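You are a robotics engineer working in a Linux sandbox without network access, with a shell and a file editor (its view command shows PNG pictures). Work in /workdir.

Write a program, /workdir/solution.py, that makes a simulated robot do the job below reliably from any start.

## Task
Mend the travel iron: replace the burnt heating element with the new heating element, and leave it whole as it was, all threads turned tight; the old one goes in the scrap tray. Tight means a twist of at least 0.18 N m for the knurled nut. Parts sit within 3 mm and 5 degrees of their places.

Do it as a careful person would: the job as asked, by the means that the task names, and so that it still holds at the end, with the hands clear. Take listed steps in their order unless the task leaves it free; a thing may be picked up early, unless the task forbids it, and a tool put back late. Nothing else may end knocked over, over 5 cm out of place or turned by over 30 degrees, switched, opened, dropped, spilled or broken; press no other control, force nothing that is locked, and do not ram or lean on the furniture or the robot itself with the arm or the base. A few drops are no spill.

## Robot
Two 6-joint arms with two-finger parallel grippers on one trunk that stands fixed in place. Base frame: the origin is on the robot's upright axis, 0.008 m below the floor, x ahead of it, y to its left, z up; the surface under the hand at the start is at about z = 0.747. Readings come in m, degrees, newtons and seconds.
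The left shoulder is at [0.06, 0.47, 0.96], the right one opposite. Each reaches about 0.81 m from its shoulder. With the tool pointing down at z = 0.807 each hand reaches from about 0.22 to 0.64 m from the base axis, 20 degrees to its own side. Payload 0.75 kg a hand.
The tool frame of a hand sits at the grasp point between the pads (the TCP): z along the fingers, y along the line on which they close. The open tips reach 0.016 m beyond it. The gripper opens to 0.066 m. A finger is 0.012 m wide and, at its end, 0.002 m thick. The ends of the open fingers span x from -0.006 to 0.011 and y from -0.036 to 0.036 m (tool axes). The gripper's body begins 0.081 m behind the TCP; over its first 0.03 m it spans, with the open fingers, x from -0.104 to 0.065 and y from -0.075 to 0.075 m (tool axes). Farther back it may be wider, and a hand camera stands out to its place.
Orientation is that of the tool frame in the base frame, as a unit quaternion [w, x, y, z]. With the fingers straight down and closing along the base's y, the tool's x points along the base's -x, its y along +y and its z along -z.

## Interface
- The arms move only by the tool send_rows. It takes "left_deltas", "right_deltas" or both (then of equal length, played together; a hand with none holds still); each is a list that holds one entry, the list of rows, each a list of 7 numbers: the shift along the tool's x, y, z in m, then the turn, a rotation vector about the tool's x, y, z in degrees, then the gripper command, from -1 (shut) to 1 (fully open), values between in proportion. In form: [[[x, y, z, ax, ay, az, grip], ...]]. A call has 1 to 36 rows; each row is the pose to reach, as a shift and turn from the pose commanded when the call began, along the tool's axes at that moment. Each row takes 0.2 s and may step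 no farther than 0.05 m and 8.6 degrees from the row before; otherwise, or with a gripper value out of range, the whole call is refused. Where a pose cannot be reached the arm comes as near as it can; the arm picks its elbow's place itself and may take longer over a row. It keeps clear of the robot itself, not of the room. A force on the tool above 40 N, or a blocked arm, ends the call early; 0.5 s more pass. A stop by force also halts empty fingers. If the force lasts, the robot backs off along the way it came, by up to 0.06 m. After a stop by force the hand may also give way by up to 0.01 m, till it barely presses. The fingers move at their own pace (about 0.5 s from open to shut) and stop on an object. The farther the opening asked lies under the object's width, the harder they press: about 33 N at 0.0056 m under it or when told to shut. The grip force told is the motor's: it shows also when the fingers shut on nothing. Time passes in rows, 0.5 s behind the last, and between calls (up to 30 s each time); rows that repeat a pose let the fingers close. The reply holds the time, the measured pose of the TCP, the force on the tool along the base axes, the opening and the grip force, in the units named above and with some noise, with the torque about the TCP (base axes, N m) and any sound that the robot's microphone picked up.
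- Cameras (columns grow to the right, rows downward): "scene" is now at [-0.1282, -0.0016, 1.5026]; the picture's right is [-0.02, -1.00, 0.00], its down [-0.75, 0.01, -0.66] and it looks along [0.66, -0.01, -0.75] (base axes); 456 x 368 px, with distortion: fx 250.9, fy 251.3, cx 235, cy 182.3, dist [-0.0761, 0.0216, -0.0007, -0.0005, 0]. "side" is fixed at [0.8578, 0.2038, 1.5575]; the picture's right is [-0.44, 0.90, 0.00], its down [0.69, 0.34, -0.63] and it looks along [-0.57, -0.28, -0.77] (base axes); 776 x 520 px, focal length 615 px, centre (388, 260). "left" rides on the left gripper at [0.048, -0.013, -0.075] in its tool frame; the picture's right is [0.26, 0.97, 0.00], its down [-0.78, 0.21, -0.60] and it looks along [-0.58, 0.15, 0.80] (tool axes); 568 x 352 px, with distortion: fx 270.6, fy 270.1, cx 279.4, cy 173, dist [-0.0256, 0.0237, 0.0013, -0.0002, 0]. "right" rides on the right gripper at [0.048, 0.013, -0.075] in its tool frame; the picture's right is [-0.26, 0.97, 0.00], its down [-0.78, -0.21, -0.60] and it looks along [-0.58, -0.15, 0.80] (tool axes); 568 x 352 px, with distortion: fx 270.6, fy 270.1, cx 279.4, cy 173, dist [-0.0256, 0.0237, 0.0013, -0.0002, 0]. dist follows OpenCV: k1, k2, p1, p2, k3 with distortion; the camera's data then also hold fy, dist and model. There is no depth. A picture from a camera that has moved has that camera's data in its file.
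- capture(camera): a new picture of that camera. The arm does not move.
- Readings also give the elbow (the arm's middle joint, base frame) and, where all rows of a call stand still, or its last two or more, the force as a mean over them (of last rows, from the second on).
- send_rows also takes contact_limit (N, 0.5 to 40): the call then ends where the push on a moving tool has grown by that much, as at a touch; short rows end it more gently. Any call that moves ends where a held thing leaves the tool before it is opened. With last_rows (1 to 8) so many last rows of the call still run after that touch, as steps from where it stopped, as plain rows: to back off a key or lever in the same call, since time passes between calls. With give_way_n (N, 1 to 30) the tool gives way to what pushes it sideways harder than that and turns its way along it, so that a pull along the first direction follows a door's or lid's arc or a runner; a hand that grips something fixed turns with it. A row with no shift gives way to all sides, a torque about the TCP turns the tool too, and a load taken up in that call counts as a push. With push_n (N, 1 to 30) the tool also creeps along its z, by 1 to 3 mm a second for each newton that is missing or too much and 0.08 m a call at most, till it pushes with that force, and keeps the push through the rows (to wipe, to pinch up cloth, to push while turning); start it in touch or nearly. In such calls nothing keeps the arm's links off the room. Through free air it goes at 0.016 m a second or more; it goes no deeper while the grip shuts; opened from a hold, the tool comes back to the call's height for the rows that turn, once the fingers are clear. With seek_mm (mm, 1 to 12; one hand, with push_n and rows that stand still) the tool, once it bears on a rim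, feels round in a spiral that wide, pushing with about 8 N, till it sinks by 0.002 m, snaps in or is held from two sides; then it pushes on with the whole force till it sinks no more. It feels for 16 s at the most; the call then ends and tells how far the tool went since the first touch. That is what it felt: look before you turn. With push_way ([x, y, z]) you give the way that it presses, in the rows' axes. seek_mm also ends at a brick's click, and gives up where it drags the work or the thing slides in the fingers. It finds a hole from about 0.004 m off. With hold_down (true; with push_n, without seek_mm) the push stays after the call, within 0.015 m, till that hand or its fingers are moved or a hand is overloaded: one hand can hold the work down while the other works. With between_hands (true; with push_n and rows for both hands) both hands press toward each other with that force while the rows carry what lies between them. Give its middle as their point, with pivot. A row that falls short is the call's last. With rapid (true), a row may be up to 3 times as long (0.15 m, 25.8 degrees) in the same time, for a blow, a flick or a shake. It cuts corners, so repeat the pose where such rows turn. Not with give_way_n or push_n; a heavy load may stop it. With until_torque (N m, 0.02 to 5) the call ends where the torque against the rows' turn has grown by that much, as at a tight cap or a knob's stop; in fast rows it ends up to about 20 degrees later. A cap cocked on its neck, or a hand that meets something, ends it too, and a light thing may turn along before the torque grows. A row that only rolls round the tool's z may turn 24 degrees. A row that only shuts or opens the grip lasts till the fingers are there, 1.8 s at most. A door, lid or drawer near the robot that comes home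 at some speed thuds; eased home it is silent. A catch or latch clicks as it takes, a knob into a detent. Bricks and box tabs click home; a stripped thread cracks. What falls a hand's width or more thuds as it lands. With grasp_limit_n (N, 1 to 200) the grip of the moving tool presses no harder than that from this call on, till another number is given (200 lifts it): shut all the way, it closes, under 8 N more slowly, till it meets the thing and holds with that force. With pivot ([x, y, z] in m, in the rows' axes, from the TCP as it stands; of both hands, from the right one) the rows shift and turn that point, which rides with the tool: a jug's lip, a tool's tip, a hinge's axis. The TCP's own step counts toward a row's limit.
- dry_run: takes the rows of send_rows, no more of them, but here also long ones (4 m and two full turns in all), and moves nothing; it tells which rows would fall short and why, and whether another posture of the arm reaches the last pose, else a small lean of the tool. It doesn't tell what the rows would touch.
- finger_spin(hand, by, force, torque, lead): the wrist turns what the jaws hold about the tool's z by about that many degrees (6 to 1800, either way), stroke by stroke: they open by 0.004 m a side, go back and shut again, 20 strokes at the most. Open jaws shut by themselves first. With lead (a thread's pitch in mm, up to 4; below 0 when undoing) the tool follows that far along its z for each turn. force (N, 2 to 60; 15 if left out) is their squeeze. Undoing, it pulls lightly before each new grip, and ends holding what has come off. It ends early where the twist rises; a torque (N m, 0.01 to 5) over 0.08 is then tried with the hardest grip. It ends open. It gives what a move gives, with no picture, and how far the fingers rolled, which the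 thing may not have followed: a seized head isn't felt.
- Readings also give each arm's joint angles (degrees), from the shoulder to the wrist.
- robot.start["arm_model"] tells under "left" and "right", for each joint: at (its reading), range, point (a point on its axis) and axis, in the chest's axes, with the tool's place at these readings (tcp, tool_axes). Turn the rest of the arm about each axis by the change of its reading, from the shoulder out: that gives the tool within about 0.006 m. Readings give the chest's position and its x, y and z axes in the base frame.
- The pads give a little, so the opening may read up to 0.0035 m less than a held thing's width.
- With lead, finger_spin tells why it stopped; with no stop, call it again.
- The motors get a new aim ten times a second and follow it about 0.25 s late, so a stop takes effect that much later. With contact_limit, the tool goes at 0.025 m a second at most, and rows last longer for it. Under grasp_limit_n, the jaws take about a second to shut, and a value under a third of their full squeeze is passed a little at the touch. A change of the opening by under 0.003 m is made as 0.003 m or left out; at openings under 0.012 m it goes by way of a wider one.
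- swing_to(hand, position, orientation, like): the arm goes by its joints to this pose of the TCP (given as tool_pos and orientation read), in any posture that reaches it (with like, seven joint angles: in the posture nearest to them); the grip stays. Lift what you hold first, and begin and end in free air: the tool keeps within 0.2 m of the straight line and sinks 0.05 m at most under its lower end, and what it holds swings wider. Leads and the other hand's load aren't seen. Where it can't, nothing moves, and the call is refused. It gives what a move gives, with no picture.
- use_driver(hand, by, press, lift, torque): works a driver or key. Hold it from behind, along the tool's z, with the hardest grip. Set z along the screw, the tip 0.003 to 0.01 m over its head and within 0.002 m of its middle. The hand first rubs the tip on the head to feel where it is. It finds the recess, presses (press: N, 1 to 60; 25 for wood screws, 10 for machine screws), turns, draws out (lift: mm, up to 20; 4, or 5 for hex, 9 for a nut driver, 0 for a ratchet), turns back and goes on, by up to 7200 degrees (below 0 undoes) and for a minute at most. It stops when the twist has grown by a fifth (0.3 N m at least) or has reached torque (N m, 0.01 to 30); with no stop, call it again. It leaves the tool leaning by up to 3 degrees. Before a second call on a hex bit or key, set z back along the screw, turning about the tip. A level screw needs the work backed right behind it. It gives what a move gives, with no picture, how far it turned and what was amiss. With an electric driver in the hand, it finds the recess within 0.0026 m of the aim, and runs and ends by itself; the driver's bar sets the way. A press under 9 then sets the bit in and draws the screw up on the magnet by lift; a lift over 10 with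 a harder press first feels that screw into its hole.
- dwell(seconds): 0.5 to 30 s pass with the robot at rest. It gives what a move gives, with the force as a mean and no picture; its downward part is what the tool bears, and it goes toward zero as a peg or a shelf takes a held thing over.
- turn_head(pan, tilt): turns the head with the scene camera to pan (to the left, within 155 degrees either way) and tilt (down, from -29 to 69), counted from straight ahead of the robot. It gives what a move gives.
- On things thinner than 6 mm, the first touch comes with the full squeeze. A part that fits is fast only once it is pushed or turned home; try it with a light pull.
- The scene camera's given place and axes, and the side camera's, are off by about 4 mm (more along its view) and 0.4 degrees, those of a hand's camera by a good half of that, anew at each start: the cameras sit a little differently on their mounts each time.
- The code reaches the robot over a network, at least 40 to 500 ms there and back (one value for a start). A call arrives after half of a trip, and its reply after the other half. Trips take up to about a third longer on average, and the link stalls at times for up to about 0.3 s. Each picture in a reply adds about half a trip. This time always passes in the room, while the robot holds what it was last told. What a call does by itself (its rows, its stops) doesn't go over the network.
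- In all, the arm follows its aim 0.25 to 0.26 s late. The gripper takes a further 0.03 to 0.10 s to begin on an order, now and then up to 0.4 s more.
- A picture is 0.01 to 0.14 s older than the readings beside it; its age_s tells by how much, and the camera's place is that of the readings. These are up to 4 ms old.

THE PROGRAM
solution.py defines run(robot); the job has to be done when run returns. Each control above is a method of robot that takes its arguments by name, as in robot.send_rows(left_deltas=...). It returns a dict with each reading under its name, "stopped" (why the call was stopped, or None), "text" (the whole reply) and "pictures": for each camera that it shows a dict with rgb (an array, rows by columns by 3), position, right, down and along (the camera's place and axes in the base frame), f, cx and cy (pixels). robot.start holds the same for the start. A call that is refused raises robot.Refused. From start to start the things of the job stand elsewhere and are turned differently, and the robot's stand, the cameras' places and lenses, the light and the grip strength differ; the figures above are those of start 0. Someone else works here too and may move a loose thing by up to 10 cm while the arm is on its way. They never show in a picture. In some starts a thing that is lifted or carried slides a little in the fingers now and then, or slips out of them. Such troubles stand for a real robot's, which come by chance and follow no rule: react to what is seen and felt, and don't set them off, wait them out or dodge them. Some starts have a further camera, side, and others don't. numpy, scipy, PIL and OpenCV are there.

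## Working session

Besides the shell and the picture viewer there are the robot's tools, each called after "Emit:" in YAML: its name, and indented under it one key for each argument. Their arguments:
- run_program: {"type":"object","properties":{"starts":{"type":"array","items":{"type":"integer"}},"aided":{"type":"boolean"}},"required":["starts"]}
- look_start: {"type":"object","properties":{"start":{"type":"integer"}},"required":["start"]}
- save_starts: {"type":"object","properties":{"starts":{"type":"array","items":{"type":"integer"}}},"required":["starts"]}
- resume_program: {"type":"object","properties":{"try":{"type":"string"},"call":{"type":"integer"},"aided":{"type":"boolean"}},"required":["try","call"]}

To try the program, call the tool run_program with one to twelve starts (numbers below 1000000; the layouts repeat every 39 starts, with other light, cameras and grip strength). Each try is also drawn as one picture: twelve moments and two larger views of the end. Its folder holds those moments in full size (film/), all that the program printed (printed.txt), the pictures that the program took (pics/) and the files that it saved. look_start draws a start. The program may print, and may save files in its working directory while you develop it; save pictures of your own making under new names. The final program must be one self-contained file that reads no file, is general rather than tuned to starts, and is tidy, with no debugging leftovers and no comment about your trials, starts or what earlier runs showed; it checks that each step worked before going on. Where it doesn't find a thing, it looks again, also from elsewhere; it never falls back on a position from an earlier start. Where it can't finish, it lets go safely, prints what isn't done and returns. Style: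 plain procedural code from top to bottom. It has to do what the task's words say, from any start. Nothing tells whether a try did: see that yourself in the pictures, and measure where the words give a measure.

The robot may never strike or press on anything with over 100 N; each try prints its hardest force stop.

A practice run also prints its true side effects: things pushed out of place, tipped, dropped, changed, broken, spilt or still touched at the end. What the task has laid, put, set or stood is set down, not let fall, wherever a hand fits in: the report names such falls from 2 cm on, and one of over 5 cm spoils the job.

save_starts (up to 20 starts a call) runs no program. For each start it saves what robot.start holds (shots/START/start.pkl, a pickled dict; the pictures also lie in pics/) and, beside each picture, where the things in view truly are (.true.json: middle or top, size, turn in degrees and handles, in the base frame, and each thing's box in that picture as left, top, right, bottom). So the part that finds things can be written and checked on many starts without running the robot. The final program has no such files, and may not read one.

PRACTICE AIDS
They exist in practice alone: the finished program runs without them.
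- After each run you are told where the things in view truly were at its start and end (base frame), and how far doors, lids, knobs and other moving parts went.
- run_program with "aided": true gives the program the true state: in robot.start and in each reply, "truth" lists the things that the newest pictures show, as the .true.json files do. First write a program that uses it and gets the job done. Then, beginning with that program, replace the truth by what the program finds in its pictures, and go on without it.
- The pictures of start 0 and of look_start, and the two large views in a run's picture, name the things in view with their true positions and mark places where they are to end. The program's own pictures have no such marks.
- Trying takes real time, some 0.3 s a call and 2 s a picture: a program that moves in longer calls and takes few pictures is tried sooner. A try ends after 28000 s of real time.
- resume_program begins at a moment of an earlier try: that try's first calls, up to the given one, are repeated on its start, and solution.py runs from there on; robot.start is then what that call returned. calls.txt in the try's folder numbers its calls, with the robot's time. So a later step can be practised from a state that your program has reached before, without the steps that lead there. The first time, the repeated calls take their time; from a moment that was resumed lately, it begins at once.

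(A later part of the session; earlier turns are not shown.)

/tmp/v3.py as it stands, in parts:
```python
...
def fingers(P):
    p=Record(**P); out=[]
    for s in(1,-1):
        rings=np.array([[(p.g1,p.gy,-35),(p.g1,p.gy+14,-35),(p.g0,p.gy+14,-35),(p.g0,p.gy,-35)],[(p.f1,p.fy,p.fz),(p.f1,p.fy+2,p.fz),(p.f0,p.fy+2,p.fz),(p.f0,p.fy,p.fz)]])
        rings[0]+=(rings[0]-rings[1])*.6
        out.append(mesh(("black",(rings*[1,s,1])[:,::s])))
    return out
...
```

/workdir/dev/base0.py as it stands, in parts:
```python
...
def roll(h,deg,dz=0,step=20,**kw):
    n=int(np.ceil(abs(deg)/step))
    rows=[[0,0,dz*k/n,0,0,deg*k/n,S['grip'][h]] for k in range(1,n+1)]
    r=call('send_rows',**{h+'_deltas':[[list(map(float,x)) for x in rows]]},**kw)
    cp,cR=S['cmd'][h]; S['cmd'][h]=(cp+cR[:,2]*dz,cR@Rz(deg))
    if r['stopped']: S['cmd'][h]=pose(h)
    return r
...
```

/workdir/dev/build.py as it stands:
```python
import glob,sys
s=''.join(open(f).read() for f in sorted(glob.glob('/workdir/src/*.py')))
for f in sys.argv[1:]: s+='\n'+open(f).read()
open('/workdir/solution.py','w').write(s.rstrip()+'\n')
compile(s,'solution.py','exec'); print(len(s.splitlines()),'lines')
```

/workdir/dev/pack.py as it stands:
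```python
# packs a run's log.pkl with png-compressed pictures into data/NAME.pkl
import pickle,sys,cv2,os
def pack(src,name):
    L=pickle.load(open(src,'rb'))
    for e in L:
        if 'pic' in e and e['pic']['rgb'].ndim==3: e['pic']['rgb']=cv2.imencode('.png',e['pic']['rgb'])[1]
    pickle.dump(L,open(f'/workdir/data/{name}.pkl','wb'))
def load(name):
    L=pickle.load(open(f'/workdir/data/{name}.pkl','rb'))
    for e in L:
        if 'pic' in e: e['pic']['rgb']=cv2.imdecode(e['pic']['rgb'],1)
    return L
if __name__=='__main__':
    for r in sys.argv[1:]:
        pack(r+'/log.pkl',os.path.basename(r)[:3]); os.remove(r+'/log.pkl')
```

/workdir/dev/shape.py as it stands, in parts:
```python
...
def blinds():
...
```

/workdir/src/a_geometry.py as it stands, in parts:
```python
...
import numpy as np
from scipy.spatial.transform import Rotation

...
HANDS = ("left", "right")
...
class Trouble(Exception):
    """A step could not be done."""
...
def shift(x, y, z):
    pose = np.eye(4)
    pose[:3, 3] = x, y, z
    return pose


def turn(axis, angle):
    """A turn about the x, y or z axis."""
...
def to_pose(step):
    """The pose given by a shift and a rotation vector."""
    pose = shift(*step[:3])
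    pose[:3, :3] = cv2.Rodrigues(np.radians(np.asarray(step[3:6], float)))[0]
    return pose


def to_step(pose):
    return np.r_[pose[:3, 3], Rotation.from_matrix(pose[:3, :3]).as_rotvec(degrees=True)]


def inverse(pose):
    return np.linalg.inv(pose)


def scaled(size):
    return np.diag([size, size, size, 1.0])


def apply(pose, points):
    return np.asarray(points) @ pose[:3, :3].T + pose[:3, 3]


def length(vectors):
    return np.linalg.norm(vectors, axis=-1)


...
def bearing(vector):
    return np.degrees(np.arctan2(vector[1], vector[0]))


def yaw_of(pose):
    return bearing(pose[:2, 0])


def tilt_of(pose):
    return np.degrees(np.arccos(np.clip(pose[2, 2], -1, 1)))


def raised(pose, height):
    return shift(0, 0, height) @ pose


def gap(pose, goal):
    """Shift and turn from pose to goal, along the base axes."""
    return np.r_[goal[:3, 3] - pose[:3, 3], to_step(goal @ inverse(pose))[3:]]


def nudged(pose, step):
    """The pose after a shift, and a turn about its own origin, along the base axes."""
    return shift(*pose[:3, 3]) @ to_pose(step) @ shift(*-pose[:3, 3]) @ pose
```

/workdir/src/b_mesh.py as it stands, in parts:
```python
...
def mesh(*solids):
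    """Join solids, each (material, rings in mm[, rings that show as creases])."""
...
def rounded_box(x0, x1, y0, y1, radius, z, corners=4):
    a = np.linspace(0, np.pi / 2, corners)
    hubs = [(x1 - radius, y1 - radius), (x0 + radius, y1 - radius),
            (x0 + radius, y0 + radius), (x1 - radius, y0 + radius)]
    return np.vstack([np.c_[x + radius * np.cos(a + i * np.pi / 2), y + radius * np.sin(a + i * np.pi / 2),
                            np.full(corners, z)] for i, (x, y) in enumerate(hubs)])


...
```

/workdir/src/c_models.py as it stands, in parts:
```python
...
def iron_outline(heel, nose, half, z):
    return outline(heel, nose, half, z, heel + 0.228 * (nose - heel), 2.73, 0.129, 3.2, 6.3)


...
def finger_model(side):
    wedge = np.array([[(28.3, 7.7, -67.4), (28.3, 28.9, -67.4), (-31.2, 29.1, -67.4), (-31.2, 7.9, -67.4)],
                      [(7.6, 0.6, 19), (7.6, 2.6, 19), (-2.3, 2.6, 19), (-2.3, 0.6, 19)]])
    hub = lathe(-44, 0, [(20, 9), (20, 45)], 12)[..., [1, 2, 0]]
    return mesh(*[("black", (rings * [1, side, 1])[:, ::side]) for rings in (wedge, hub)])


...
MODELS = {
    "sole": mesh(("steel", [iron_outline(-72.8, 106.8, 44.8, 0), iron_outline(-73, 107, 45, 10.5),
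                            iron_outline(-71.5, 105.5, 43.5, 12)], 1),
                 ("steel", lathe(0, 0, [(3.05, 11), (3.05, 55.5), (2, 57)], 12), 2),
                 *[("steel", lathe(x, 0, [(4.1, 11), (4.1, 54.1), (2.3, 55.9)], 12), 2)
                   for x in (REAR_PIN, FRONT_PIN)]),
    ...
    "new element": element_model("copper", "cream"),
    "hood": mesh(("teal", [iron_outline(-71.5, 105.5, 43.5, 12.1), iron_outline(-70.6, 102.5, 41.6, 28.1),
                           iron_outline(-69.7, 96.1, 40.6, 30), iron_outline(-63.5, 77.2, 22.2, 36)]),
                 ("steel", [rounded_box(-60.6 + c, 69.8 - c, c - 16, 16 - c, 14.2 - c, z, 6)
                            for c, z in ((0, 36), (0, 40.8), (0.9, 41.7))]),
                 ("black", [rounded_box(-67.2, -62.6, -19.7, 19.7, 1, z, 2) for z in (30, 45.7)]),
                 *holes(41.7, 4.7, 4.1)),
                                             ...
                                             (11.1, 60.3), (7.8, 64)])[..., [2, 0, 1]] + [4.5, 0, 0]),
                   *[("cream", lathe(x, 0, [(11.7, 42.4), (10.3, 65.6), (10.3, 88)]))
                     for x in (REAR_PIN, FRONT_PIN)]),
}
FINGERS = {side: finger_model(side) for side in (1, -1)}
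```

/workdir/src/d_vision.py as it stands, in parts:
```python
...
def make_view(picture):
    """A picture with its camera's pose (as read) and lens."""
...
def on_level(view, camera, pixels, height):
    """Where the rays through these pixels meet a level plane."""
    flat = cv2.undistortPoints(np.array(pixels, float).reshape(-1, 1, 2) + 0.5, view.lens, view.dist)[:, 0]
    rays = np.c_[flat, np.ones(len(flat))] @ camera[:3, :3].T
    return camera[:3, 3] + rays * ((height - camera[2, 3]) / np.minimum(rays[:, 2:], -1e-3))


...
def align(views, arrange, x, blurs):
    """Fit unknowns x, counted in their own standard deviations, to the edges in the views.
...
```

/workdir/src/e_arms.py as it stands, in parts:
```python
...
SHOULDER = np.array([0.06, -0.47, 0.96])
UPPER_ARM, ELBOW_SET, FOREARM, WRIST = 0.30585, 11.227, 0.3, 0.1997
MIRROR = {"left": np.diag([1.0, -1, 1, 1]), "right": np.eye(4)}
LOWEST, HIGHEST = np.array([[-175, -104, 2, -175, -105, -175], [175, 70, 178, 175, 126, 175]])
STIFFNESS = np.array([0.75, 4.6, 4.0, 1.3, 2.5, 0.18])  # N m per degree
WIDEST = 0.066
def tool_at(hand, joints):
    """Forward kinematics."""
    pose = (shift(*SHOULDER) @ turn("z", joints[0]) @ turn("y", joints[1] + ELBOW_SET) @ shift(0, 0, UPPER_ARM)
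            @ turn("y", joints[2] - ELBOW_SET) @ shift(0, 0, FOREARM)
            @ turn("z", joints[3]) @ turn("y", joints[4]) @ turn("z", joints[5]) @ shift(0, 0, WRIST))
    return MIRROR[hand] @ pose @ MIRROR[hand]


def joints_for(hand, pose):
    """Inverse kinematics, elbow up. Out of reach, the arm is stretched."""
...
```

View /tmp/z.png

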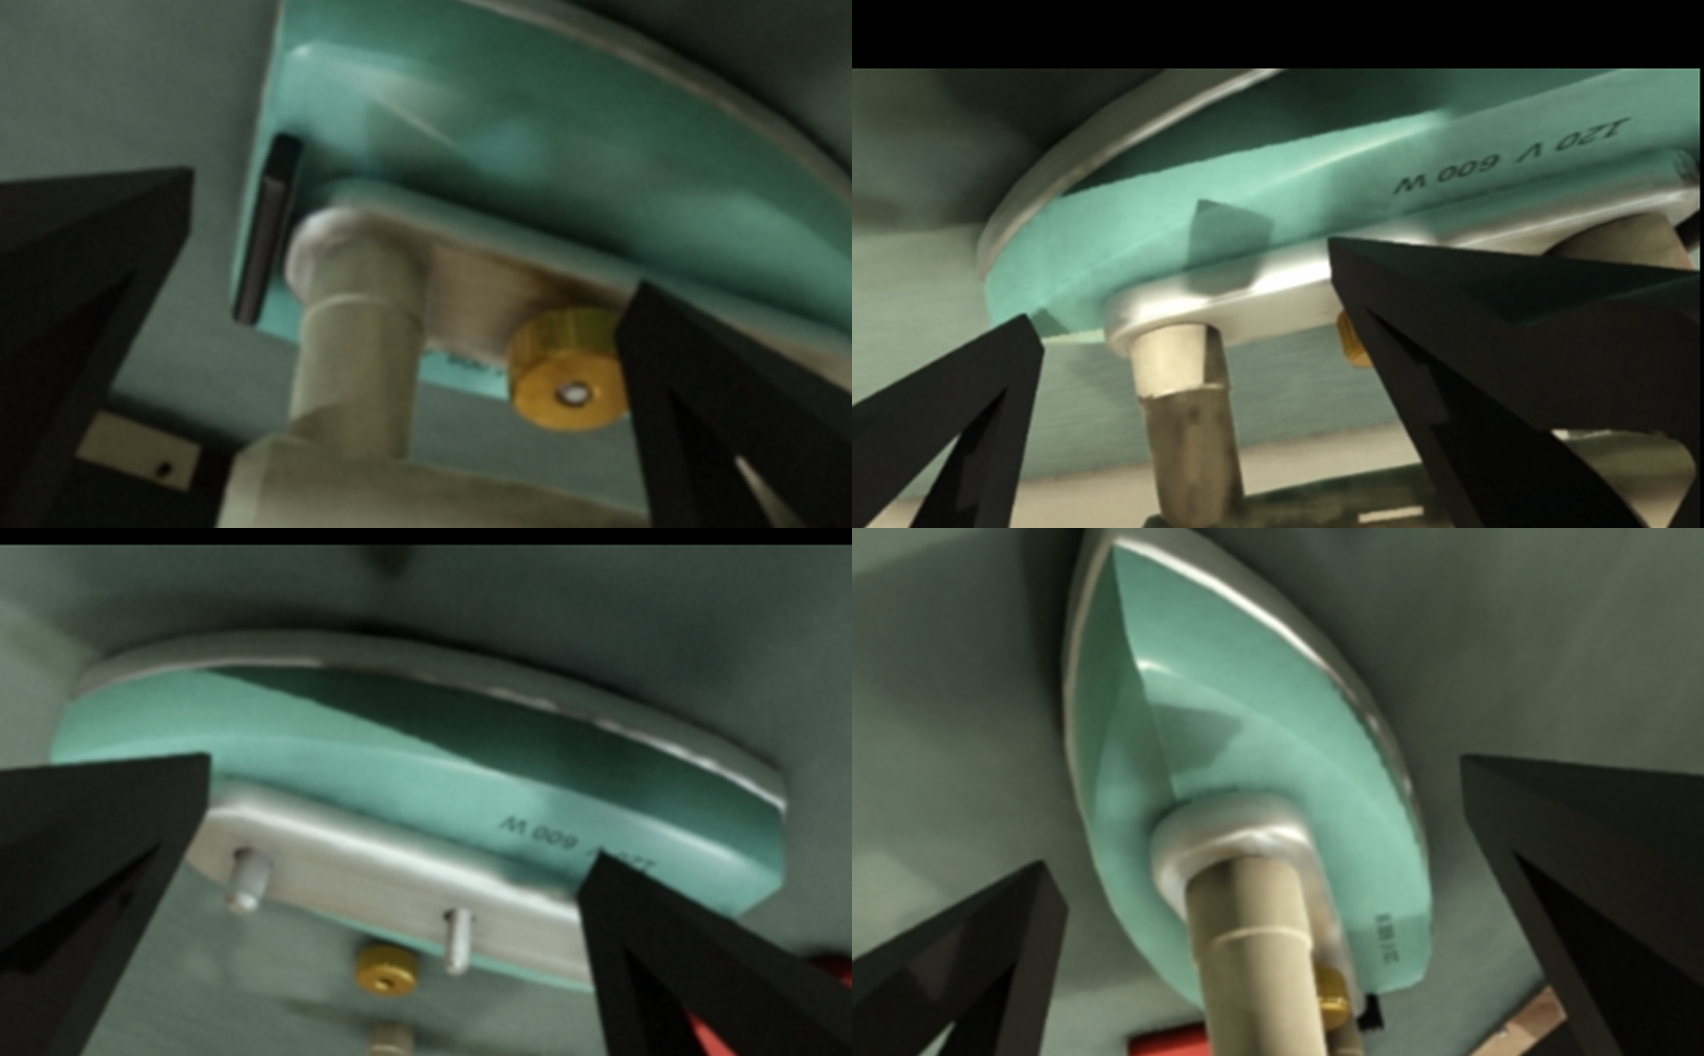

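```bash
cd /workdir && python3 - <<'E'
s=open('src/c_models.py').read()
a=s.index('    "hood": mesh('); b=s.index('                 ("black", [rounded_box(-67.2')
s=s[:a]+'''    "hood": mesh(("teal", [iron_outline(-71.5, 105.5, 43.5, 12.1), iron_outline(-70.6, 102.5, 41.6, 28.1),
                           iron_outline(-69.7, 96.1, 40.6, 30)]),
                 ("steel", [rounded_box(-60.6 + c, 69.8 - c, c - 16, 16 - c, 14.2 - c, z, 6)
                            for c, z in ((0, 40.1), (0, 40.8), (0.9, 41.7))]),
'''+s[b:]
s=s.replace("[(11.7, 42.4), (10.3, 65.6), (10.3, 88)]","[(11.4, 42.4), (11.4, 57), (10.3, 58), (10.3, 88)]")
a=s.index('    wedge = '); b=s.index('    hub = lathe')
s=s[:a]+'''    wedge = np.array([[(28.4, 7.3, -65.6), (28.4, 28.5, -65.6), (-28.1, 28.5, -65.6), (-28.1, 7.3, -65.6)],
                      [(9.4, 0.1, 16), (9.4, 2.1, 16), (-0.4, 2.1, 16), (-0.4, 0.1, 16)]])
'''+s[b:]
s=s.replace('''FINGERS = {''','''MIDDLES = {name: (model.points.min(0) + model.points.max(0)) / 2 for name, model in MODELS.items()}
FINGERS = {''')
open('src/c_models.py','w').write(s)
s=open('src/a_geometry.py').read()
s=s.replace("from scipy.spatial.transform","from scipy.optimize import least_squares\nfrom scipy.spatial import cKDTree\nfrom scipy.spatial.transform")
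open('src/a_geometry.py','w').write(s)
s=open('src/e_arms.py').read()
s=s.replace("LOWEST, HIGHEST = np.array([[-175, -104, 2, -175, -105, -175], [175, 70, 178, 175, 126, 175]])\n","")
s+='''def note(arm, reply):
    """Keep the arm's readings from a reply."""
    pose = shift(*reply[arm.hand + "_tool_pos"])
    pose[:3, :3] = Rotation.from_quat(np.roll(reply[arm.hand + "_orientation"], -1)).as_matrix()
    arm.joints = joints_for(arm.hand, pose)
    arm.opening = reply[arm.hand + "_opening"]
    arm.force, arm.moment = np.array(reply[arm.hand + "_force"]), np.array(reply[arm.hand + "_moment"])
    arm.heard = reply.get("heard") or ""


def where(arm):
    return tool_at(arm.hand, arm.joints + arm.offsets)


def droop(joints):
    """How far each joint sags under its aim, and how far friction makes it trail."""
    reach = np.sin(np.radians([joints[1] + ELBOW_SET, joints[1] + joints[2]])) @ [UPPER_ARM, FOREARM]
    return np.array([0, 2.3 * reach, 0.45, 0, 0, 0]), np.array([0.08, 1.6 * reach, 0.3, 0.2, 0.2, 0.2])


def rest_here(arm):
    """Aim the arm at where it stands, so that its aim is known again."""
    arm.goal, arm.slack, arm.push = arm.joints, np.zeros(6), 0
    arm.aim = arm.goal - droop(arm.goal)[0]
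    pose = tool_at(arm.hand, arm.aim)
    note(arm, arm.robot.swing_to(hand=arm.hand, position=pose[:3, 3].tolist(), like=np.insert(arm.aim, 2, 0).tolist(),
                                 orientation=np.roll(Rotation.from_matrix(pose[:3, :3]).as_quat(), 1).tolist()))


def send(arm, steps, **options):
    """Send rows with the present grip. Tells why the call was stopped, if it was."""
    rows = [[*map(float, step), float(np.clip(2 * arm.grip / WIDEST - 1, -1, 1))] for step in steps]
    reply = arm.robot.send_rows(**{arm.hand + "_deltas": [rows]}, **options)
    note(arm, reply)
    return reply["stopped"]


def play(arm, aims):
    for first in range(0, len(aims), 28):
        origin, batch = inverse(tool_at(arm.hand, arm.aim)), aims[first:first + 28]
        stopped = send(arm, [to_step(origin @ tool_at(arm.hand, aim)) for aim in batch])
        arm.aim = batch[-1]
        if stopped:
            rest_here(arm)
            raise Trouble(f"the {arm.hand} arm was stopped: {stopped}")


def between(hand, start, end, shares):
    """Poses on a straight line, along which the wrist turns as its joints allow."""
    a, b = joints_for(hand, start), joints_for(hand, end)
    poses = [tool_at(hand, a + share * (b - a)) for share in shares]
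    for pose, share in zip(poses, shares):
        pose[:3, 3] = start[:3, 3] + share * (end[:3, 3] - start[:3, 3])
    return poses


def glide(arm, *poses, pace=0.025, push=0):
    """Move straight through the poses, leading the joints by their sag and friction.

    The last pose is leant on with push newtons, downward.
    """
    path, start = [], tool_at(arm.hand, arm.goal + arm.offsets)
    for end in poses:
        change = joints_for(arm.hand, end) - joints_for(arm.hand, start)
        turning = np.abs(change[[0, 3, 5]]).sum() + abs(change[[1, 2, 4]].sum())
        count = int(max(length(gap(start, end)[:3]) / pace, turning / 4.5, abs(push - arm.push) / 4)) + 1
        even = np.arange(1, count + 1) / count
        path += between(arm.hand, start, end, even * even * (3 - 2 * even))
        start = end
    aims = []
    for pose, force in zip(path, np.linspace(arm.push, push, len(path) + 1)[1:]):
        joints = joints_for(arm.hand, pose) - arm.offsets
        sag, trail = droop(joints)
        arm.goal, arm.slack = joints, np.clip(arm.slack + 6 * (joints - arm.goal), -trail, trail)
        heights = np.array([tool_at(arm.hand, joints + nudge)[2, 3] for nudge in np.eye(7, 6)])
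        aims.append(joints - sag + arm.slack - force * np.degrees(heights[:6] - heights[6]) / STIFFNESS)
    arm.push = push
    play(arm, aims + aims[-1:])


def home_in(arm, pose, within):
    """Come down to the pose again and again till the readings agree. Gives the trim that this took."""
    trim = np.zeros(6)
    for attempt in range(8):
        glide(arm, raised(nudged(pose, trim), 0.012), nudged(pose, trim), pace=0.008)
        miss = gap(where(arm), pose)
        if length(miss[:2]) < within and abs(miss[2]) < 0.002:
            break
        trim += miss / (1.2 + 0.4 * attempt)
    return trim


def set_grip(arm, opening, **options):
    arm.grip = opening
    send(arm, np.zeros((3, 6)), **options)


'''
open('src/e_arms.py','w').write(s)
E
cat > src/f_seeing.py <<'E'
# ---------------------------------------------------------------- seeing

# How far off a guess may be: shift and turn along the base axes.
LEVEL = np.array([0.008, 0.008, 0.003, 0.7, 0.7, 6])
LOOSE = np.array([0.008, 0.008, 0.008, 6, 6, 6])
KNOWN = np.array([0.001, 0.001, 0.0005, 0.2, 0.2, 1])
WIDE, CLOSE = (10, 6, 4, 2, 1.5, 1), (4, 2, 1.5, 1)
CONVINCING = 0.45


def middle_of(cell, name, pose=None):
    return apply(cell.poses[name] if pose is None else pose, MIDDLES[name] * cell.size)


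def fingers_seen(mount, opening):
    return [(FINGERS[side], inverse(mount) @ shift(0, side * opening / 2, 0)) for side in (1, -1)]


def hand_view(arm):
    """A new picture from the hand, with the camera's pose corrected."""
    view = make_view(arm.robot.capture(camera=arm.hand)["pictures"][arm.hand])
    arm.joints = joints_for(arm.hand, view.pose @ inverse(arm.stated_mount))
    view.pose, view.blinds = where(arm) @ arm.mount, fingers_seen(arm.mount, arm.opening)
    return view


def fit(cell, view, poses, spread, blurs):
    """Fit parts, by name and guessed pose, as one body. Gives their poses and the share of contour found."""
    middle = shift(*np.mean([middle_of(cell, *part) for part in poses.items()], 0))
    to_camera, sized = inverse(view.pose), scaled(cell.size)

    def placed(x):
        change = middle @ to_pose(x * spread) @ inverse(middle)
        return {name: change @ pose for name, pose in poses.items()}

    def arrange(x):
        return [[(MODELS[name], to_camera @ pose @ sized) for name, pose in placed(x).items()] + view.blinds]

    x, _, (samples,) = align([view], arrange, np.zeros(6), blurs)
    weight = samples.weight * (samples.body < len(poses))
    return placed(x), weight @ samples.support / (weight.sum() + 3)


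def fit_mount(arm, views):
    """Find how the camera truly sits on the hand, from the outlines of the open fingers."""
    def mount(x):
        return arm.stated_mount @ to_pose(x * [0.002, 0.002, 0.003, 0.25, 0.25, 0.25])

    x, _, _ = align(views, lambda x: [fingers_seen(mount(x), WIDEST)] * len(views), np.zeros(6), WIDE)
    arm.mount = mount(x)


def fit_offsets(cell, sightings):
    """Find the joints' offsets and the iron's size and place from sightings: (arm, joints, pose in the camera)."""
    middle, guess = shift(0, 0, 0.04), cell.poses["sole"]
    guess = shift(*guess[:2, 3], cell.table) @ turn("z", yaw_of(guess))

    def unpack(x):
        offsets = dict(zip(HANDS, x[:12].reshape(2, 6) * [1, 0.5, 0.7, 2, 2, 2.5]))
        return offsets, 1 + 0.06 * x[12], nudged(guess, [*x[13:16] * 0.015, 0, 0, x[16] * 10])

    def misses(x):
        offsets, growth, iron = unpack(x)
        return np.array([gap(iron @ middle, tool_at(arm.hand, joints + offsets[arm.hand]) @ arm.mount
                             @ scaled(growth) @ seen @ scaled(1 / growth) @ middle)
                         for arm, joints, seen in sightings]) / [0.0005, 0.0005, 0.0006, 0.25, 0.25, 0.25]

    x = least_squares(lambda x: np.r_[misses(x).ravel(), x], np.zeros(17), loss="soft_l1", f_scale=2).x
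    if np.abs(misses(x)).max() > 10:
        raise Trouble("the views of the iron disagree")
    offsets, growth, iron = unpack(x)
    for arm in cell.arms:
        arm.offsets = offsets[arm.hand]
    cell.size, cell.table = cell.size * growth, iron[2, 3]
    cell.poses.update({name: iron for name in cell.stack})


E
cat > src/g_planning.py <<'E'
# ---------------------------------------------------------------- planning

DOWN = turn("y", 180)
LOWEST, HIGHEST = np.array([[-60, -60, 28, -140, 14, -166], [110, 67.5, 165, 140, 120, 166]])
# Balls that cover the open hand: x, y, z and radius in the tool's frame.
HAND = np.array([(0, 35, 4, 8), (0, -35, 4, 8), (0, 42, -20, 16), (0, -42, -20, 16), (0, 50, -55, 26),
                 (0, -50, -55, 26), (48, 0, -85, 25), (0, 42, -112, 38), (0, -42, -112, 38), (-72, 0, -112, 36),
                 (0, 0, -150, 45), (0, 0, -200, 50)]) / 1000
# Where the fingertips take each part (x, z), and how wide it is there.
GRIPS = {"handle": (0.0045, 0.081, 0.025), "nut": (0, 0.0452, 0.026), "hood": (0.018, 0.0335, 0.032),
         "burnt element": (0.004, 0.0148, 0.057), "new element": (0.004, 0.0148, 0.057)}


def in_reach(arm, pose):
    joints = joints_for(arm.hand, pose) - arm.offsets
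    return bool(((joints > LOWEST) & (joints < HIGHEST)).all())


def cloud(cell, name, pose):
    """Points all over a part."""
    model = MODELS[name]
    return apply(pose @ scaled(cell.size), np.vstack([model.points, model.points[model.faces].mean(1)])[::3])


def obstacles(cell, but=()):
    """What stands on the table, as points to look up."""
    carried = [arm.held for arm in cell.arms]
    return cKDTree(np.vstack([cell.clutter] + [cloud(cell, name, pose) for name, pose in cell.poses.items()
                                               if name not in but and name not in carried]))


def room_for_hand(cell, things, pose):
    """The hand's least distance from the things, the table and the robot's shoulder beam."""
    balls, radius = apply(pose, HAND[:, :3]), HAND[:, 3]
    beam = np.maximum(balls[:, 0] - 0.16, balls[:, 2] - 0.86)
    table = np.where(radius > 0.01, balls[:, 2] - cell.table, 1)
    return (np.min([things.query(balls)[0], beam, table], 0) - radius).min()


def travel(cell, arm, pose):
    """Go to the pose, as high over the things as the hand and its load need."""
    start, things = tool_at(arm.hand, arm.goal + arm.offsets), obstacles(cell)
    load = cloud(cell, arm.held, arm.hold)[::3] if arm.held else HAND[:2, :3] + [0, 0, 0.012]
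    for level in np.arange(min(start[2, 3], pose[2, 3]), cell.table + 0.4, 0.015):
        ends = [raised(end, max(0, level - end[2, 3])) for end in (start, pose)]
        if level > cell.table + 0.2 or all(
                min(room_for_hand(cell, things, step), things.query(apply(step, load))[0].min(),
                    apply(step, load)[:, 2].min() - cell.table) > 0.022
                for step in between(arm.hand, *ends, np.linspace(0, 1, 25))):
            return glide(arm, *ends, pose)


def go_home(cell, arm):
    travel(cell, arm, MIRROR[arm.hand] @ shift(0.3, -0.58, 1.03) @ turn("z", -25) @ DOWN @ MIRROR[arm.hand])


def vantage(cell, arm, point, distance, roll, aside=False):
    """A pose from which the hand's camera sees the point, between the fingers or beside its load.

    The last joint is as near to roll as can be.
    """
    ray = np.array([0.62 if arm.hand == "left" else -0.62, -0.33, 1] if aside else [0, -0.1, 1])
    seen = apply(arm.mount, ray / length(ray) * distance)
    outward = turn("z", bearing(point - apply(MIRROR[arm.hand], SHOULDER)))
    things, choices = obstacles(cell), []
    for lean in range(0, 60, 10):
        for spin in range(0, 360, 15):
            pose = shift(*point) @ outward @ turn("y", -lean) @ turn("z", spin) @ DOWN @ shift(*-seen)
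            if in_reach(arm, pose) and room_for_hand(cell, things, pose) > 0.022:
                choices.append((abs(joints_for(arm.hand, pose)[5] - roll) + 3 * lean, pose))
    if not choices and distance < 0.45:
        return vantage(cell, arm, point, distance + 0.03, roll, aside)
    if not choices:
        raise Trouble(f"the {arm.hand} hand can't get a view of {point.round(2)}")
    return min(choices, key=lambda choice: choice[0])[1]


def grasps(cell, name):
    """Poses of the tool in the part's frame, the most upright first."""
    x, z, _ = np.array(GRIPS[name]) * cell.size
    return [shift(x, 0, z + abs(lean) / 12000) @ turn("y", lean) @ turn("z", spin) @ DOWN @ shift(0, 0, -0.016)
            for lean in ((0,) if name == "nut" else (0, 12, -12, 24, -24))
            for spin in range(0, 360, 30 if name == "nut" else 180)]


def can_work(cell, arm, things, pose):
    return (in_reach(arm, pose) and in_reach(arm, raised(pose, 0.07))
            and room_for_hand(cell, things, pose) > 0.006)


def choose_grasp(cell, arm, name, *places):
    """A grasp that works with the part at all of these places, or None."""
    things = obstacles(cell, but=cell.stack + [name])
    good = [grasp for grasp in grasps(cell, name) if all(can_work(cell, arm, things, place @ grasp) for place in places)]

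    def strain(grasp):
        joints = np.array([joints_for(arm.hand, place @ grasp) for place in places])
        return tilt_of(grasp @ DOWN) + np.abs(joints[:, 5]).max() / 20 + max(0, 55 - joints[:, 2].min())

    return min(good, key=strain, default=None)


def free_places(cell, name, near):
    """Poses in which the part would lie on bare table, clear of all else, the nearest first."""
    own = cloud(cell, name, np.eye(4))
    foot = shift(-MIDDLES[name][0] * cell.size, 0, -MODELS[name].points[:, 2].min() * cell.size)
    parts = cKDTree(np.vstack([cloud(cell, *part) for part in cell.poses.items() if part[0] != name])[:, :2])
    spots = cell.bare[np.argsort(length(cell.bare - near[:2]))]
    for margin in (0.055, 0.04, 0.025):
        for spot in spots[parts.query(spots)[0] > margin]:
            for yaw in range(0, 360, 20):
                place = shift(*spot, cell.table) @ turn("z", yaw) @ foot
                ground = apply(place, own[::4])[:, :2]
                if cell.taken.query(ground)[0].min() > margin / 2 and parts.query(ground)[0].min() > margin:
                    yield place


E
cat > dev/aided.py <<'E'
def survey(cell):
    T={t['name']:t for t in cell.robot.capture(camera='scene')['truth']}
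    if 'sole' not in cell.poses:
        for n,names,c in(('travel iron sole plate',cell.stack,'sole'),('new heating element',['new element'],'new element')):
            for m in names: cell.poses[m]=shift(*T[n]['centre'])@turn('z',T[n]['yaw'])@shift(*-MIDDLES[c])
    g=np.mgrid[.2:.75:.015,-.7:.7:.015].reshape(2,-1).T; h=np.where(g[:,0]<.27,-.01,0)
    for n in T:
        if 'tray' in n or 'tub' in n:
            t=T[n]; l=apply(inverse(shift(*t['centre'])@turn('z',t['yaw'])),np.c_[g,g[:,0]])
            h[(np.abs(l[:,:2])<np.array(t['size'][:2])/2).all(1)]=.1 if 'tub' in n else .001
    cell.bare=g[h==0]; cell.taken=cKDTree(g[h!=0]); cell.clutter=np.c_[g,cell.table+h][h>0]
    t=T['scrap tray']; cell.tray=shift(*t['centre'][:2],cell.table+.003)@turn('z',t['yaw'])
E
cat > dev/trace.py <<'E'
import pickle as _pk, time as _tm
np.set_printoptions(precision=1,suppress=True,linewidth=200)
_T=dict(pics=[],n=0,last=None,truth=None,f=open('trace.txt','w'))
def LOG(*a): print(_T['n'],*a,file=_T['f'],flush=True)
MM=np.array([1e3,1e3,1e3,1,1,1])
class _Robot:
    def __init__(s,r): s.r=r; s.start=r.start; s.Refused=r.Refused
    def __getattr__(s,n):
        def f(**kw):
            _T['n']+=1; r=getattr(s.r,n)(**kw); _T['truth']=r.get('truth')
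            if n=='capture':
                p=dict(r['pictures'][kw['camera']]); p['rgb']=cv2.imencode('.png',p['rgb'])[1]
                _T['pics'].append(dict(pic=p,cam=kw['camera'],n=_T['n'],truth=r.get('truth'),fits=[]))
            elif n!='dry_run':
                h=kw.get('hand') or ('left' if 'left_deltas' in kw else 'right')
                LOG('   .',n[:5],h[0],'t%.0f'%r['t'],np.array(r[h+'_tool_pos'])*1e3,'q5',r[h+'_joint angles'][6],'F',r[h+'_force'],'Mz',r[h+'_moment'][2],'op%.1f'%(r[h+'_opening']*1e3),r[h+'_finger_force'],'STOP '+r['stopped'] if r['stopped'] else '','HEARD '+r['heard'] if r.get('heard') else '')
            return r
        return f
def _wrap():
    G=globals()
    def deco(n,after):
        o=G[n]
        def f(*a,**k):
            r=o(*a,**k); after(r,*a,**k); return r
        G[n]=f
    def a_fit(r,cell,view,poses,spread,blurs):
        n=list(poses)[0]; m=shift(*MIDDLES[n]*cell.size)
        if not _T.get('quiet'): LOG(' fit',len(_T['pics'])-1,'+'.join(poses),'%.2f'%r[1],gap(poses[n]@m,r[0][n]@m)*MM,'tilt%.1f'%tilt_of(r[0][n]))
        _T['pics'][-1]['fits'].append(dict(guess=dict(poses),poses=r[0],score=r[1],size=cell.size,camera=view.pose,spread=spread,quiet=_T.get('quiet'),blinds=[([k for k,v in {**MODELS,**FINGERS}.items() if v is m][0],p) for m,p in view.blinds]))
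    deco('fit',a_fit)
    deco('home_in',lambda r,arm,pose,within:LOG(' home_in miss',gap(where(arm),pose)*MM,'trim',r*MM,'q',arm.joints))
    deco('fit_offsets',lambda r,cell,s:LOG(' calib size %.4f table %.4f'%(cell.size,cell.table),*[a.offsets for a in cell.arms]))
    def step(n):
        o=G[n]
        def f(*a,**k):
            LOG(n,*[x if isinstance(x,str) else getattr(x,'hand','') for x in a])
            try: return o(*a,**k)
            except Trouble as e: LOG('TROUBLE',n,e); raise
        G[n]=f
    for n in 'calibrate survey take_hold lift set_down park pull_handle undo_nut mount thread_on tighten_nut press_handle scrap relay recover'.split():
        if n in G: step(n)
    o=G['run']
    def run(robot):
        t=_tm.time(); c=_tm.process_time()
        try: o(_Robot(robot))
        finally:
            LOG('END wall %.0f cpu %.0f pics %d'%(_tm.time()-t,_tm.process_time()-c,len(_T['pics']))); _pk.dump(_T['pics'],open('log.pkl','wb'))
    G['run']=run
_wrap()
E
python3 - <<'E'
exec(open('/workdir/dev/lib.py').read())
# where is the shoulder beam? triangulate its front top corner from side + scene pictures of start 0
s=pickle.load(open('/workdir/shots/0/start.pkl','rb'))
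a=make_view(s['pictures']['side']); b=make_view(s['pictures']['scene'])
for z in(.80,.83,.86,.89): print(z,on_level(a,a.pose,[(168,106),(775,320)],z)[:,:2].ravel(),on_level(b,b.pose,[(230,257)],z)[0])
E
```

```text
0.8 [ 0.142 -0.642  0.152  0.491] [0.189 0.005 0.8  ]
0.83 [ 0.17  -0.608  0.18   0.48 ] [0.176 0.005 0.83 ]
0.86 [ 0.199 -0.575  0.208  0.468] [0.162 0.005 0.86 ]
0.89 [ 0.227 -0.541  0.236  0.457] [0.149 0.005 0.89 ]
```

```bash
cd /workdir && sed -i 's/balls\[:, 0\] - 0.16, balls\[:, 2\] - 0.86/balls[:, 0] - 0.175, balls[:, 2] - 0.835/; s/0.004, 0.0148, 0.057/0.004, 0.0135, 0.057/g' src/g_planning.py && cat > src/h_handling.py <<'E'
# ---------------------------------------------------------------- handling

IN_HAND = np.array([0.003, 0.003, 0.003, 4, 4, 4])


def see_load(cell, arm):
    """Take a picture and find how the held part sits in the fingers. Gives the view."""
    view, name = hand_view(arm), arm.held
    poses, share = fit(cell, view, {name: where(arm) @ arm.hold}, IN_HAND, WIDE)
    if share < CONVINCING:
        raise Trouble(f"the {name} is not where it should be in the hand")
    arm.hold, cell.poses[name] = inverse(where(arm)) @ poses[name], poses[name]
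    view.blinds.append((MODELS[name], inverse(view.pose) @ poses[name] @ scaled(cell.size)))
    return view


def locate(cell, arm, name, spread=LEVEL, blurs=WIDE):
    """Find a part with the hand's camera, from where the hand is. The iron is found as a whole."""
    view = see_load(cell, arm) if arm.held else hand_view(arm)
    group = {part: cell.poses[part] for part in (cell.stack if name in cell.stack else [name])}
    poses, share = fit(cell, view, group, spread, blurs)
    if share < CONVINCING:
        raise Trouble(f"the {name} is not where it was")
    cell.poses.update(poses)
    return view


def calibrate(cell):
    """Look at the iron from several sides with each hand, to learn the arms' errors and the iron's size."""
    sightings = []
    for arm in cell.arms[::-1]:
        views = []
        for distance, roll in ((0.3, 0), (0.22, -130), (0.3, -60), (0.22, 130), (0.2, 20)):
            travel(cell, arm, vantage(cell, arm, middle_of(cell, "nut"), distance, roll))
            views.append(locate(cell, arm, "sole", LOOSE))
            sightings.append((arm, arm.joints, inverse(views[-1].pose) @ cell.poses["sole"]))
        fit_mount(arm, views)
        if arm is not cell.arms[0]:
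            go_home(cell, arm)
    fit_offsets(cell, sightings)


def take_hold(cell, arm, name, grasp):
    """Close the fingers on a part whose place is known."""
    def tool(height):
        return cell.poses[name] @ shift(0, 0, height) @ grasp

    width = GRIPS[name][2] * cell.size
    arm.grip = min(width + 0.02, WIDEST) if name == "nut" else WIDEST
    travel(cell, arm, tool(0.05))
    locate(cell, arm, name, LOOSE / 3 if name == "new element" else LEVEL)
    trim = home_in(arm, tool(0.018), 0.001)
    glide(arm, nudged(tool(0), trim), pace=0.004)
    LOG('at grasp', gap(where(arm), tool(0)) * MM)
    set_grip(arm, 0)
    LOG('gripped', gap(where(arm), tool(0)) * MM, 'width', width)
    if not -0.007 < arm.opening - width < 0.004:
        raise Trouble(f"the fingers missed the {name}")
    arm.held, arm.hold = name, inverse(where(arm)) @ cell.poses[name]


def lift(cell, arm, height):
    glide(arm, raised(where(arm), height), pace=0.005)
    if arm.held in cell.stack:
        cell.stack.remove(arm.held)
    see_load(cell, arm)


def let_go(cell, arm):
    name, arm.held = arm.held, None
    cell.poses[name] = where(arm) @ arm.hold
    set_grip(arm, min(arm.opening + 0.022, WIDEST))
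    glide(arm, raised(where(arm), 0.05), pace=0.008)


def set_down(cell, arm, place):
    travel(cell, arm, raised(place, 0.02) @ inverse(arm.hold))
    see_load(cell, arm)
    glide(arm, *[raised(place, height) @ inverse(arm.hold) for height in (0.015, -0.003)], pace=0.004)
    LOG('set down', gap(where(arm) @ arm.hold, place) * MM)
    let_go(cell, arm)


def park(cell, arm):
    things, iron = obstacles(cell), cell.poses["sole"][:3, 3]
    for place in free_places(cell, arm.held, iron + apply(MIRROR[arm.hand], [0, -0.15, 0])):
        if can_work(cell, arm, things, place @ inverse(arm.hold)):
            return set_down(cell, arm, place)
    raise Trouble(f"there is no room to put the {arm.held} down")


def choose_hold_down(cell, worker, helper):
    """A grasp on the handle and a pose for the other hand to press on the hood, in the iron's frame."""
    iron, things, choices = cell.poses["sole"], obstacles(cell, but=("sole", "hood", "burnt element")), []
    outward = bearing(iron[:3, 3] - apply(MIRROR[helper.hand], SHOULDER))
    pulls = [grasp for grasp in grasps(cell, "handle") if can_work(cell, worker, obstacles(cell, cell.stack), iron @ grasp)]
    for x, y, penalty in ((0.083, 0, 0), (0, 0.03, 0), (0, -0.03, 0), (-0.06, 0.028, 10), (-0.06, -0.028, 10)):
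        spot = shift(*apply(iron, np.array([x, y, 0.031]) * cell.size))
        for veer in (0, 20, -20, 40, -40):
            for lean in (35, 45, 55, 62):
                for spin in (0, 90, 180, 270):
                    pose = spot @ turn("z", outward + veer) @ turn("y", -lean) @ turn("z", spin) @ DOWN @ shift(0, 0, -0.016)
                    if not in_reach(helper, pose) or room_for_hand(cell, things, pose, SHUT_HAND) < 0.005:
                        continue
                    for grasp in pulls:
                        apart = (length(apply(pose, SHUT_HAND[:, :3]) - apply(iron @ grasp, HAND[:, :3])[:, None])
                                 - SHUT_HAND[:, 3] - HAND[:, 3:]).min()
                        joints = joints_for(helper.hand, pose)
                        strain = (penalty + abs(veer) / 4 + lean / 3 + tilt_of(grasp @ DOWN) + max(0, 60 - joints[2])
                                  + 3000 * max(0, 0.02 - apart))
                        choices.append((strain, grasp, inverse(iron) @ pose, (x, y, veer, lean, spin, apart, joints)))
    if not choices:
        raise Trouble("the hands can't both reach the iron")
    LOG('hold down', min(choices, key=lambda choice: choice[0])[::3])
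    return min(choices, key=lambda choice: choice[0])[1:3]


def pull_handle(cell):
    worker, helper = cell.arms
    grasp, press = choose_hold_down(cell, worker, helper)
    take_hold(cell, worker, "handle", grasp)
    spot = cell.poses["sole"] @ press
    ready = raised(spot @ shift(0, 0, -0.07), 0.01)
    helper.grip = 0.012
    travel(cell, helper, ready)
    glide(helper, raised(spot, 0.01), spot, pace=0.006)
    LOG('helper', gap(where(helper), spot) * MM)
    glide(helper, spot, push=20)
    LOG('helper', gap(where(helper), spot) * MM)
    start = where(worker)
    for pull in range(4, 36, 3):
        glide(worker, raised(start, 0.003), push=-pull)
        LOG('pull', pull, gap(start, where(worker)) * MM)
        if "pop" in worker.heard or gap(start, where(worker))[2] > 0.006:
            break
    glide(worker, raised(start, 0.03), pace=0.004)
    glide(helper, raised(spot, 0.01))
    glide(helper, ready)
    go_home(cell, helper)
    lift(cell, worker, 0.01)


def roll(arm, angle, pace=20, **options):
    """Turn the last joint alone. Tells whether that was stopped."""
    count = int(abs(angle) / pace) + 1
    stopped = send(arm, [[0, 0, 0, 0, 0, angle * (i + 1) / count] for i in range(count)], **options)
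    change = np.eye(6)[5] * angle * MIRROR[arm.hand][1, 1]
    arm.aim, arm.goal = arm.aim + change, arm.goal + change
    if stopped:
        rest_here(arm)
    return stopped


def over_stud(cell, arm, height, spin):
    """The tool's pose for a nut that high above its seat, spin degrees clockwise from the wrist's middle."""
    pose = cell.poses["sole"] @ shift(0, 0, height) @ grasps(cell, "nut")[0]
    return pose @ turn("z", spin - joints_for(arm.hand, pose)[5] * MIRROR[arm.hand][1, 1])


def undo_nut(cell):
    arm = cell.arms[0]
    arm.grip = WIDEST
    travel(cell, arm, vantage(cell, arm, middle_of(cell, "nut"), 0.19, 150 * MIRROR[arm.hand][1, 1]))
    locate(cell, arm, "sole")
    arm.grip = 0.044
    travel(cell, arm, over_stud(cell, arm, 0.03, 150))
    for stroke in range(8):
        locate(cell, arm, "sole", blurs=CLOSE)
        height = min(stroke * 0.00083, 0.005)
        trim = home_in(arm, over_stud(cell, arm, height, 150), 0.0007)
        set_grip(arm, 0)
        roll(arm, -300)
        start = where(arm)
        TRUE('nut', 'sole')
        if stroke > 3:
            glide(arm, raised(start, 0.004), push=-2)
            LOG('try', gap(start, where(arm)) * MM)
            if gap(start, where(arm))[2] > 0.003:
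                break
        set_grip(arm, 0.044)
        glide(arm, raised(start, 0.02))
        roll(arm, 300)
        cell.poses["nut"] = raised(cell.poses["sole"], height + 0.0008)
    arm.held, arm.hold = "nut", inverse(grasps(cell, "nut")[0])
    lift(cell, arm, 0.025)


def fetch(cell, arm, name, *places):
    arm.grip = WIDEST
    grasp = choose_grasp(cell, arm, name, cell.poses[name], *places)
    roll = joints_for(arm.hand, cell.poses[name] @ grasp)[5]
    travel(cell, arm, vantage(cell, arm, middle_of(cell, name), 0.2, roll))
    locate(cell, arm, name, LOOSE if name == "new element" else LEVEL)
    grasp = choose_grasp(cell, arm, name, cell.poses[name], *places)
    take_hold(cell, arm, name, grasp)
    lift(cell, arm, 0.06 if name in cell.stack else 0.03)


ENTRY = {"new element": 0.045, "hood": 0.029, "nut": 0.015, "handle": 0.0135}


def mount(cell, arm):
    name = arm.held
    entry = ENTRY[name] * cell.size

    def tool(height):
        return cell.poses["sole"] @ shift(0, 0, height) @ inverse(arm.hold)

    def seen():
        return to_step(inverse(cell.poses["sole"]) @ where(arm) @ arm.hold) * MM

    travel(cell, arm, vantage(cell, arm, middle_of(cell, "sole"), 0.22, joints_for(arm.hand, tool(0))[5], aside=True))
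    locate(cell, arm, "sole")
    if name == "nut":
        arm.hold = arm.hold @ turn("z", -150 - joints_for(arm.hand, tool(0))[5] * MIRROR[arm.hand][1, 1])
    travel(cell, arm, tool(entry + 0.015))
    see_load(cell, arm)
    trim = home_in(arm, tool(entry + 0.004), 0.0006)
    TRUE(name, 'sole')
    for height in np.arange(entry - 0.005, -0.008, -0.006):
        glide(arm, nudged(tool(height), trim), pace=0.002)
        LOG('down to', round(height * 1e3), seen())
        if seen()[2] > height * 1e3 + 8:
            break
    TRUE(name, 'sole')
    hand_view(arm)
    if name == "handle":
        for push in range(5, 36, 5):
            glide(arm, nudged(tool(0), trim), push=push)
            LOG('push', push, seen())
        glide(arm, where(arm))
    if name == "nut":
        for stroke in range(9):
            for i in range(2):
                stopped = roll(arm, 150, 8, until_torque=0.3)
                TRUE(name, 'sole')
                if stopped:
                    break
            if stopped:
                break
            set_grip(arm, 0.044)
            roll(arm, -300)
            home_in(arm, over_stud(cell, arm, max(0, 0.004 - stroke * 0.0008), -150), 0.0007)
            set_grip(arm, 0)
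    let_go(cell, arm)
    cell.stack.append(name)
    cell.poses[name] = cell.poses["sole"]
    TRUE(name, 'sole')


def run(robot):
    cell = Record(robot=robot, arms=[], poses={}, size=1.0, table=0.74,
                  stack=["sole", "burnt element", "hood", "nut", "handle"])
    for hand in HANDS:
        arm = Record(robot=robot, hand=hand, offsets=np.zeros(6), grip=WIDEST, held=None)
        note(arm, robot.start)
        arm.mount = arm.stated_mount = inverse(where(arm)) @ make_view(robot.start["pictures"][hand]).pose
        rest_here(arm)
        cell.arms.append(arm)
    survey(cell)
    for arm in cell.arms:
        go_home(cell, arm)
    left, right = cell.arms
    if cell.poses["sole"][1, 3] < 0:
        cell.arms.reverse()
    worker, helper = cell.arms
    calibrate(cell)
    pull_handle(cell)
    TRUE('handle', 'sole')
    park(cell, worker)
    undo_nut(cell)
    park(cell, worker)
    fetch(cell, worker, "hood")
    park(cell, worker)
    fetch(cell, worker, "burnt element")
    for spin in (0, 180):
        place = cell.tray @ turn("z", spin) @ shift(-0.012, 0, -0.012)
        if in_reach(worker, place @ inverse(worker.hold)):
            set_down(cell, worker, place)
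            break
    go_home(cell, worker)
    fetch(cell, right, "new element", cell.poses["sole"])
    mount(cell, right)
    go_home(cell, right)
    for name in ("hood", "nut", "handle"):
        fetch(cell, worker, name, cell.poses["sole"])
        mount(cell, worker)
    go_home(cell, worker)
E
python3 - <<'E'
s=open('/workdir/src/g_planning.py').read()
s=s.replace('''# Where the fingertips take''','''SHUT_HAND = HAND - np.outer(np.sign(HAND[:, 1]) * (HAND[:, 2] > -0.06), [0, 0.028, 0, 0])
# Where the fingertips take''')
s=s.replace("def room_for_hand(cell, things, pose):","def room_for_hand(cell, things, pose, hand=HAND):").replace("balls, radius = apply(pose, HAND[:, :3]), HAND[:, 3]","balls, radius = apply(pose, hand[:, :3]), hand[:, 3]")
open('/workdir/src/g_planning.py','w').write(s)
s=open('/workdir/dev/trace.py').read()
s=s.replace("class _Robot:",'''def TRUE(*names):
    for t in _T['truth'] or []:
        if any(n.split()[0] in t['name'] for n in names): LOG('  true',t['name'][-14:],t['centre'],t['yaw'],t['tilt'],t['foot_top_z'])
class _Robot:''')
open('/workdir/dev/trace.py','w').write(s)
E
python3 dev/build.py dev/aided.py dev/trace.py
```

```text
1060 lines
```

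Emit:
run_program:
  starts: [17]
  aided: true

```text
start 17: the program crashed; ended at 381 s after 149 calls; force stops 0; side effects: none; picture: runs/018_start17/film.png
truly, at the start (base frame, m): travel iron sole plate middle [0.331, 0.058, 0.773], turned -77.0 degrees; new heating element middle [0.376, -0.245, 0.764], turned -40.0 degrees; travel iron hood middle [0.331, 0.058, 0.773], turned -77.0 degrees; knurled nut middle [0.327, 0.075, 0.795], turned 12.0 degrees; travel iron handle middle [0.328, 0.071, 0.819], turned -77.0 degrees; scrap top [0.336, 0.315, 0.75], turned -81.0 degrees; scrap tray middle [0.336, 0.315, 0.751], turned -81.0 degrees; spares tray middle [0.345, -0.219, 0.751], turned -94.0 degrees
truly, at the end (base frame, m): travel iron sole plate middle [0.33, 0.061, 0.773], turned -77.0 degrees; new heating element middle [0.376, -0.245, 0.764], turned -40.0 degrees; travel iron hood middle [0.33, 0.061, 0.773], turned -77.0 degrees; knurled nut middle [0.42, 0.347, 0.751], turned -156.0 degrees; travel iron handle middle [0.437, 0.21, 0.777], turned 80.0 degrees; scrap top [0.336, 0.315, 0.75], turned -81.0 degrees; scrap tray middle [0.336, 0.315, 0.751], turned -81.0 degrees; spares tray middle [0.345, -0.219, 0.751], turned -94.0 degrees
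Traceback (most recent call last):
  File "solution.py", line 1056, in run
    try: o(_Robot(robot))
         ~^^^^^^^^^^^^^^^
  File "solution.py", line 979, in run
    fetch(cell, worker, "hood")
    ~~~~~^^^^^^^^^^^^^^^^^^^^^^
  File "solution.py", line 902, in fetch
    lift(cell, arm, 0.06 if name in cell.stack else 0.03)
    ~~~~^^^^^^^^^^^^^^^^^^^^^^^^^^^^^^^^^^^^^^^^^^^^^^^^^
  File "solution.py", line 1048, in f
    try: return o(*a,**k)
                ~^^^^^^^^
  File "solution.py", line 769, in lift
    glide(arm, raised(where(arm), height), pace=0.005)
    ~~~~~^^^^^^^^^^^^^^^^^^^^^^^^^^^^^^^^^^^^^^^^^^^^^
  File "solution.py", line 492, in glide
    play(arm, aims + aims[-1:])
    ~~~~^^^^^^^^^^^^^^^^^^^^^^^
  File "solution.py", line 459, in play
    raise Trouble(f"the {arm.hand} arm was stopped: {stopped}")
<run_path>.Trouble: the left arm was stopped: stopped in row 14 (left hand): the held thing left the tool; the commanded pose is now the measured one
```

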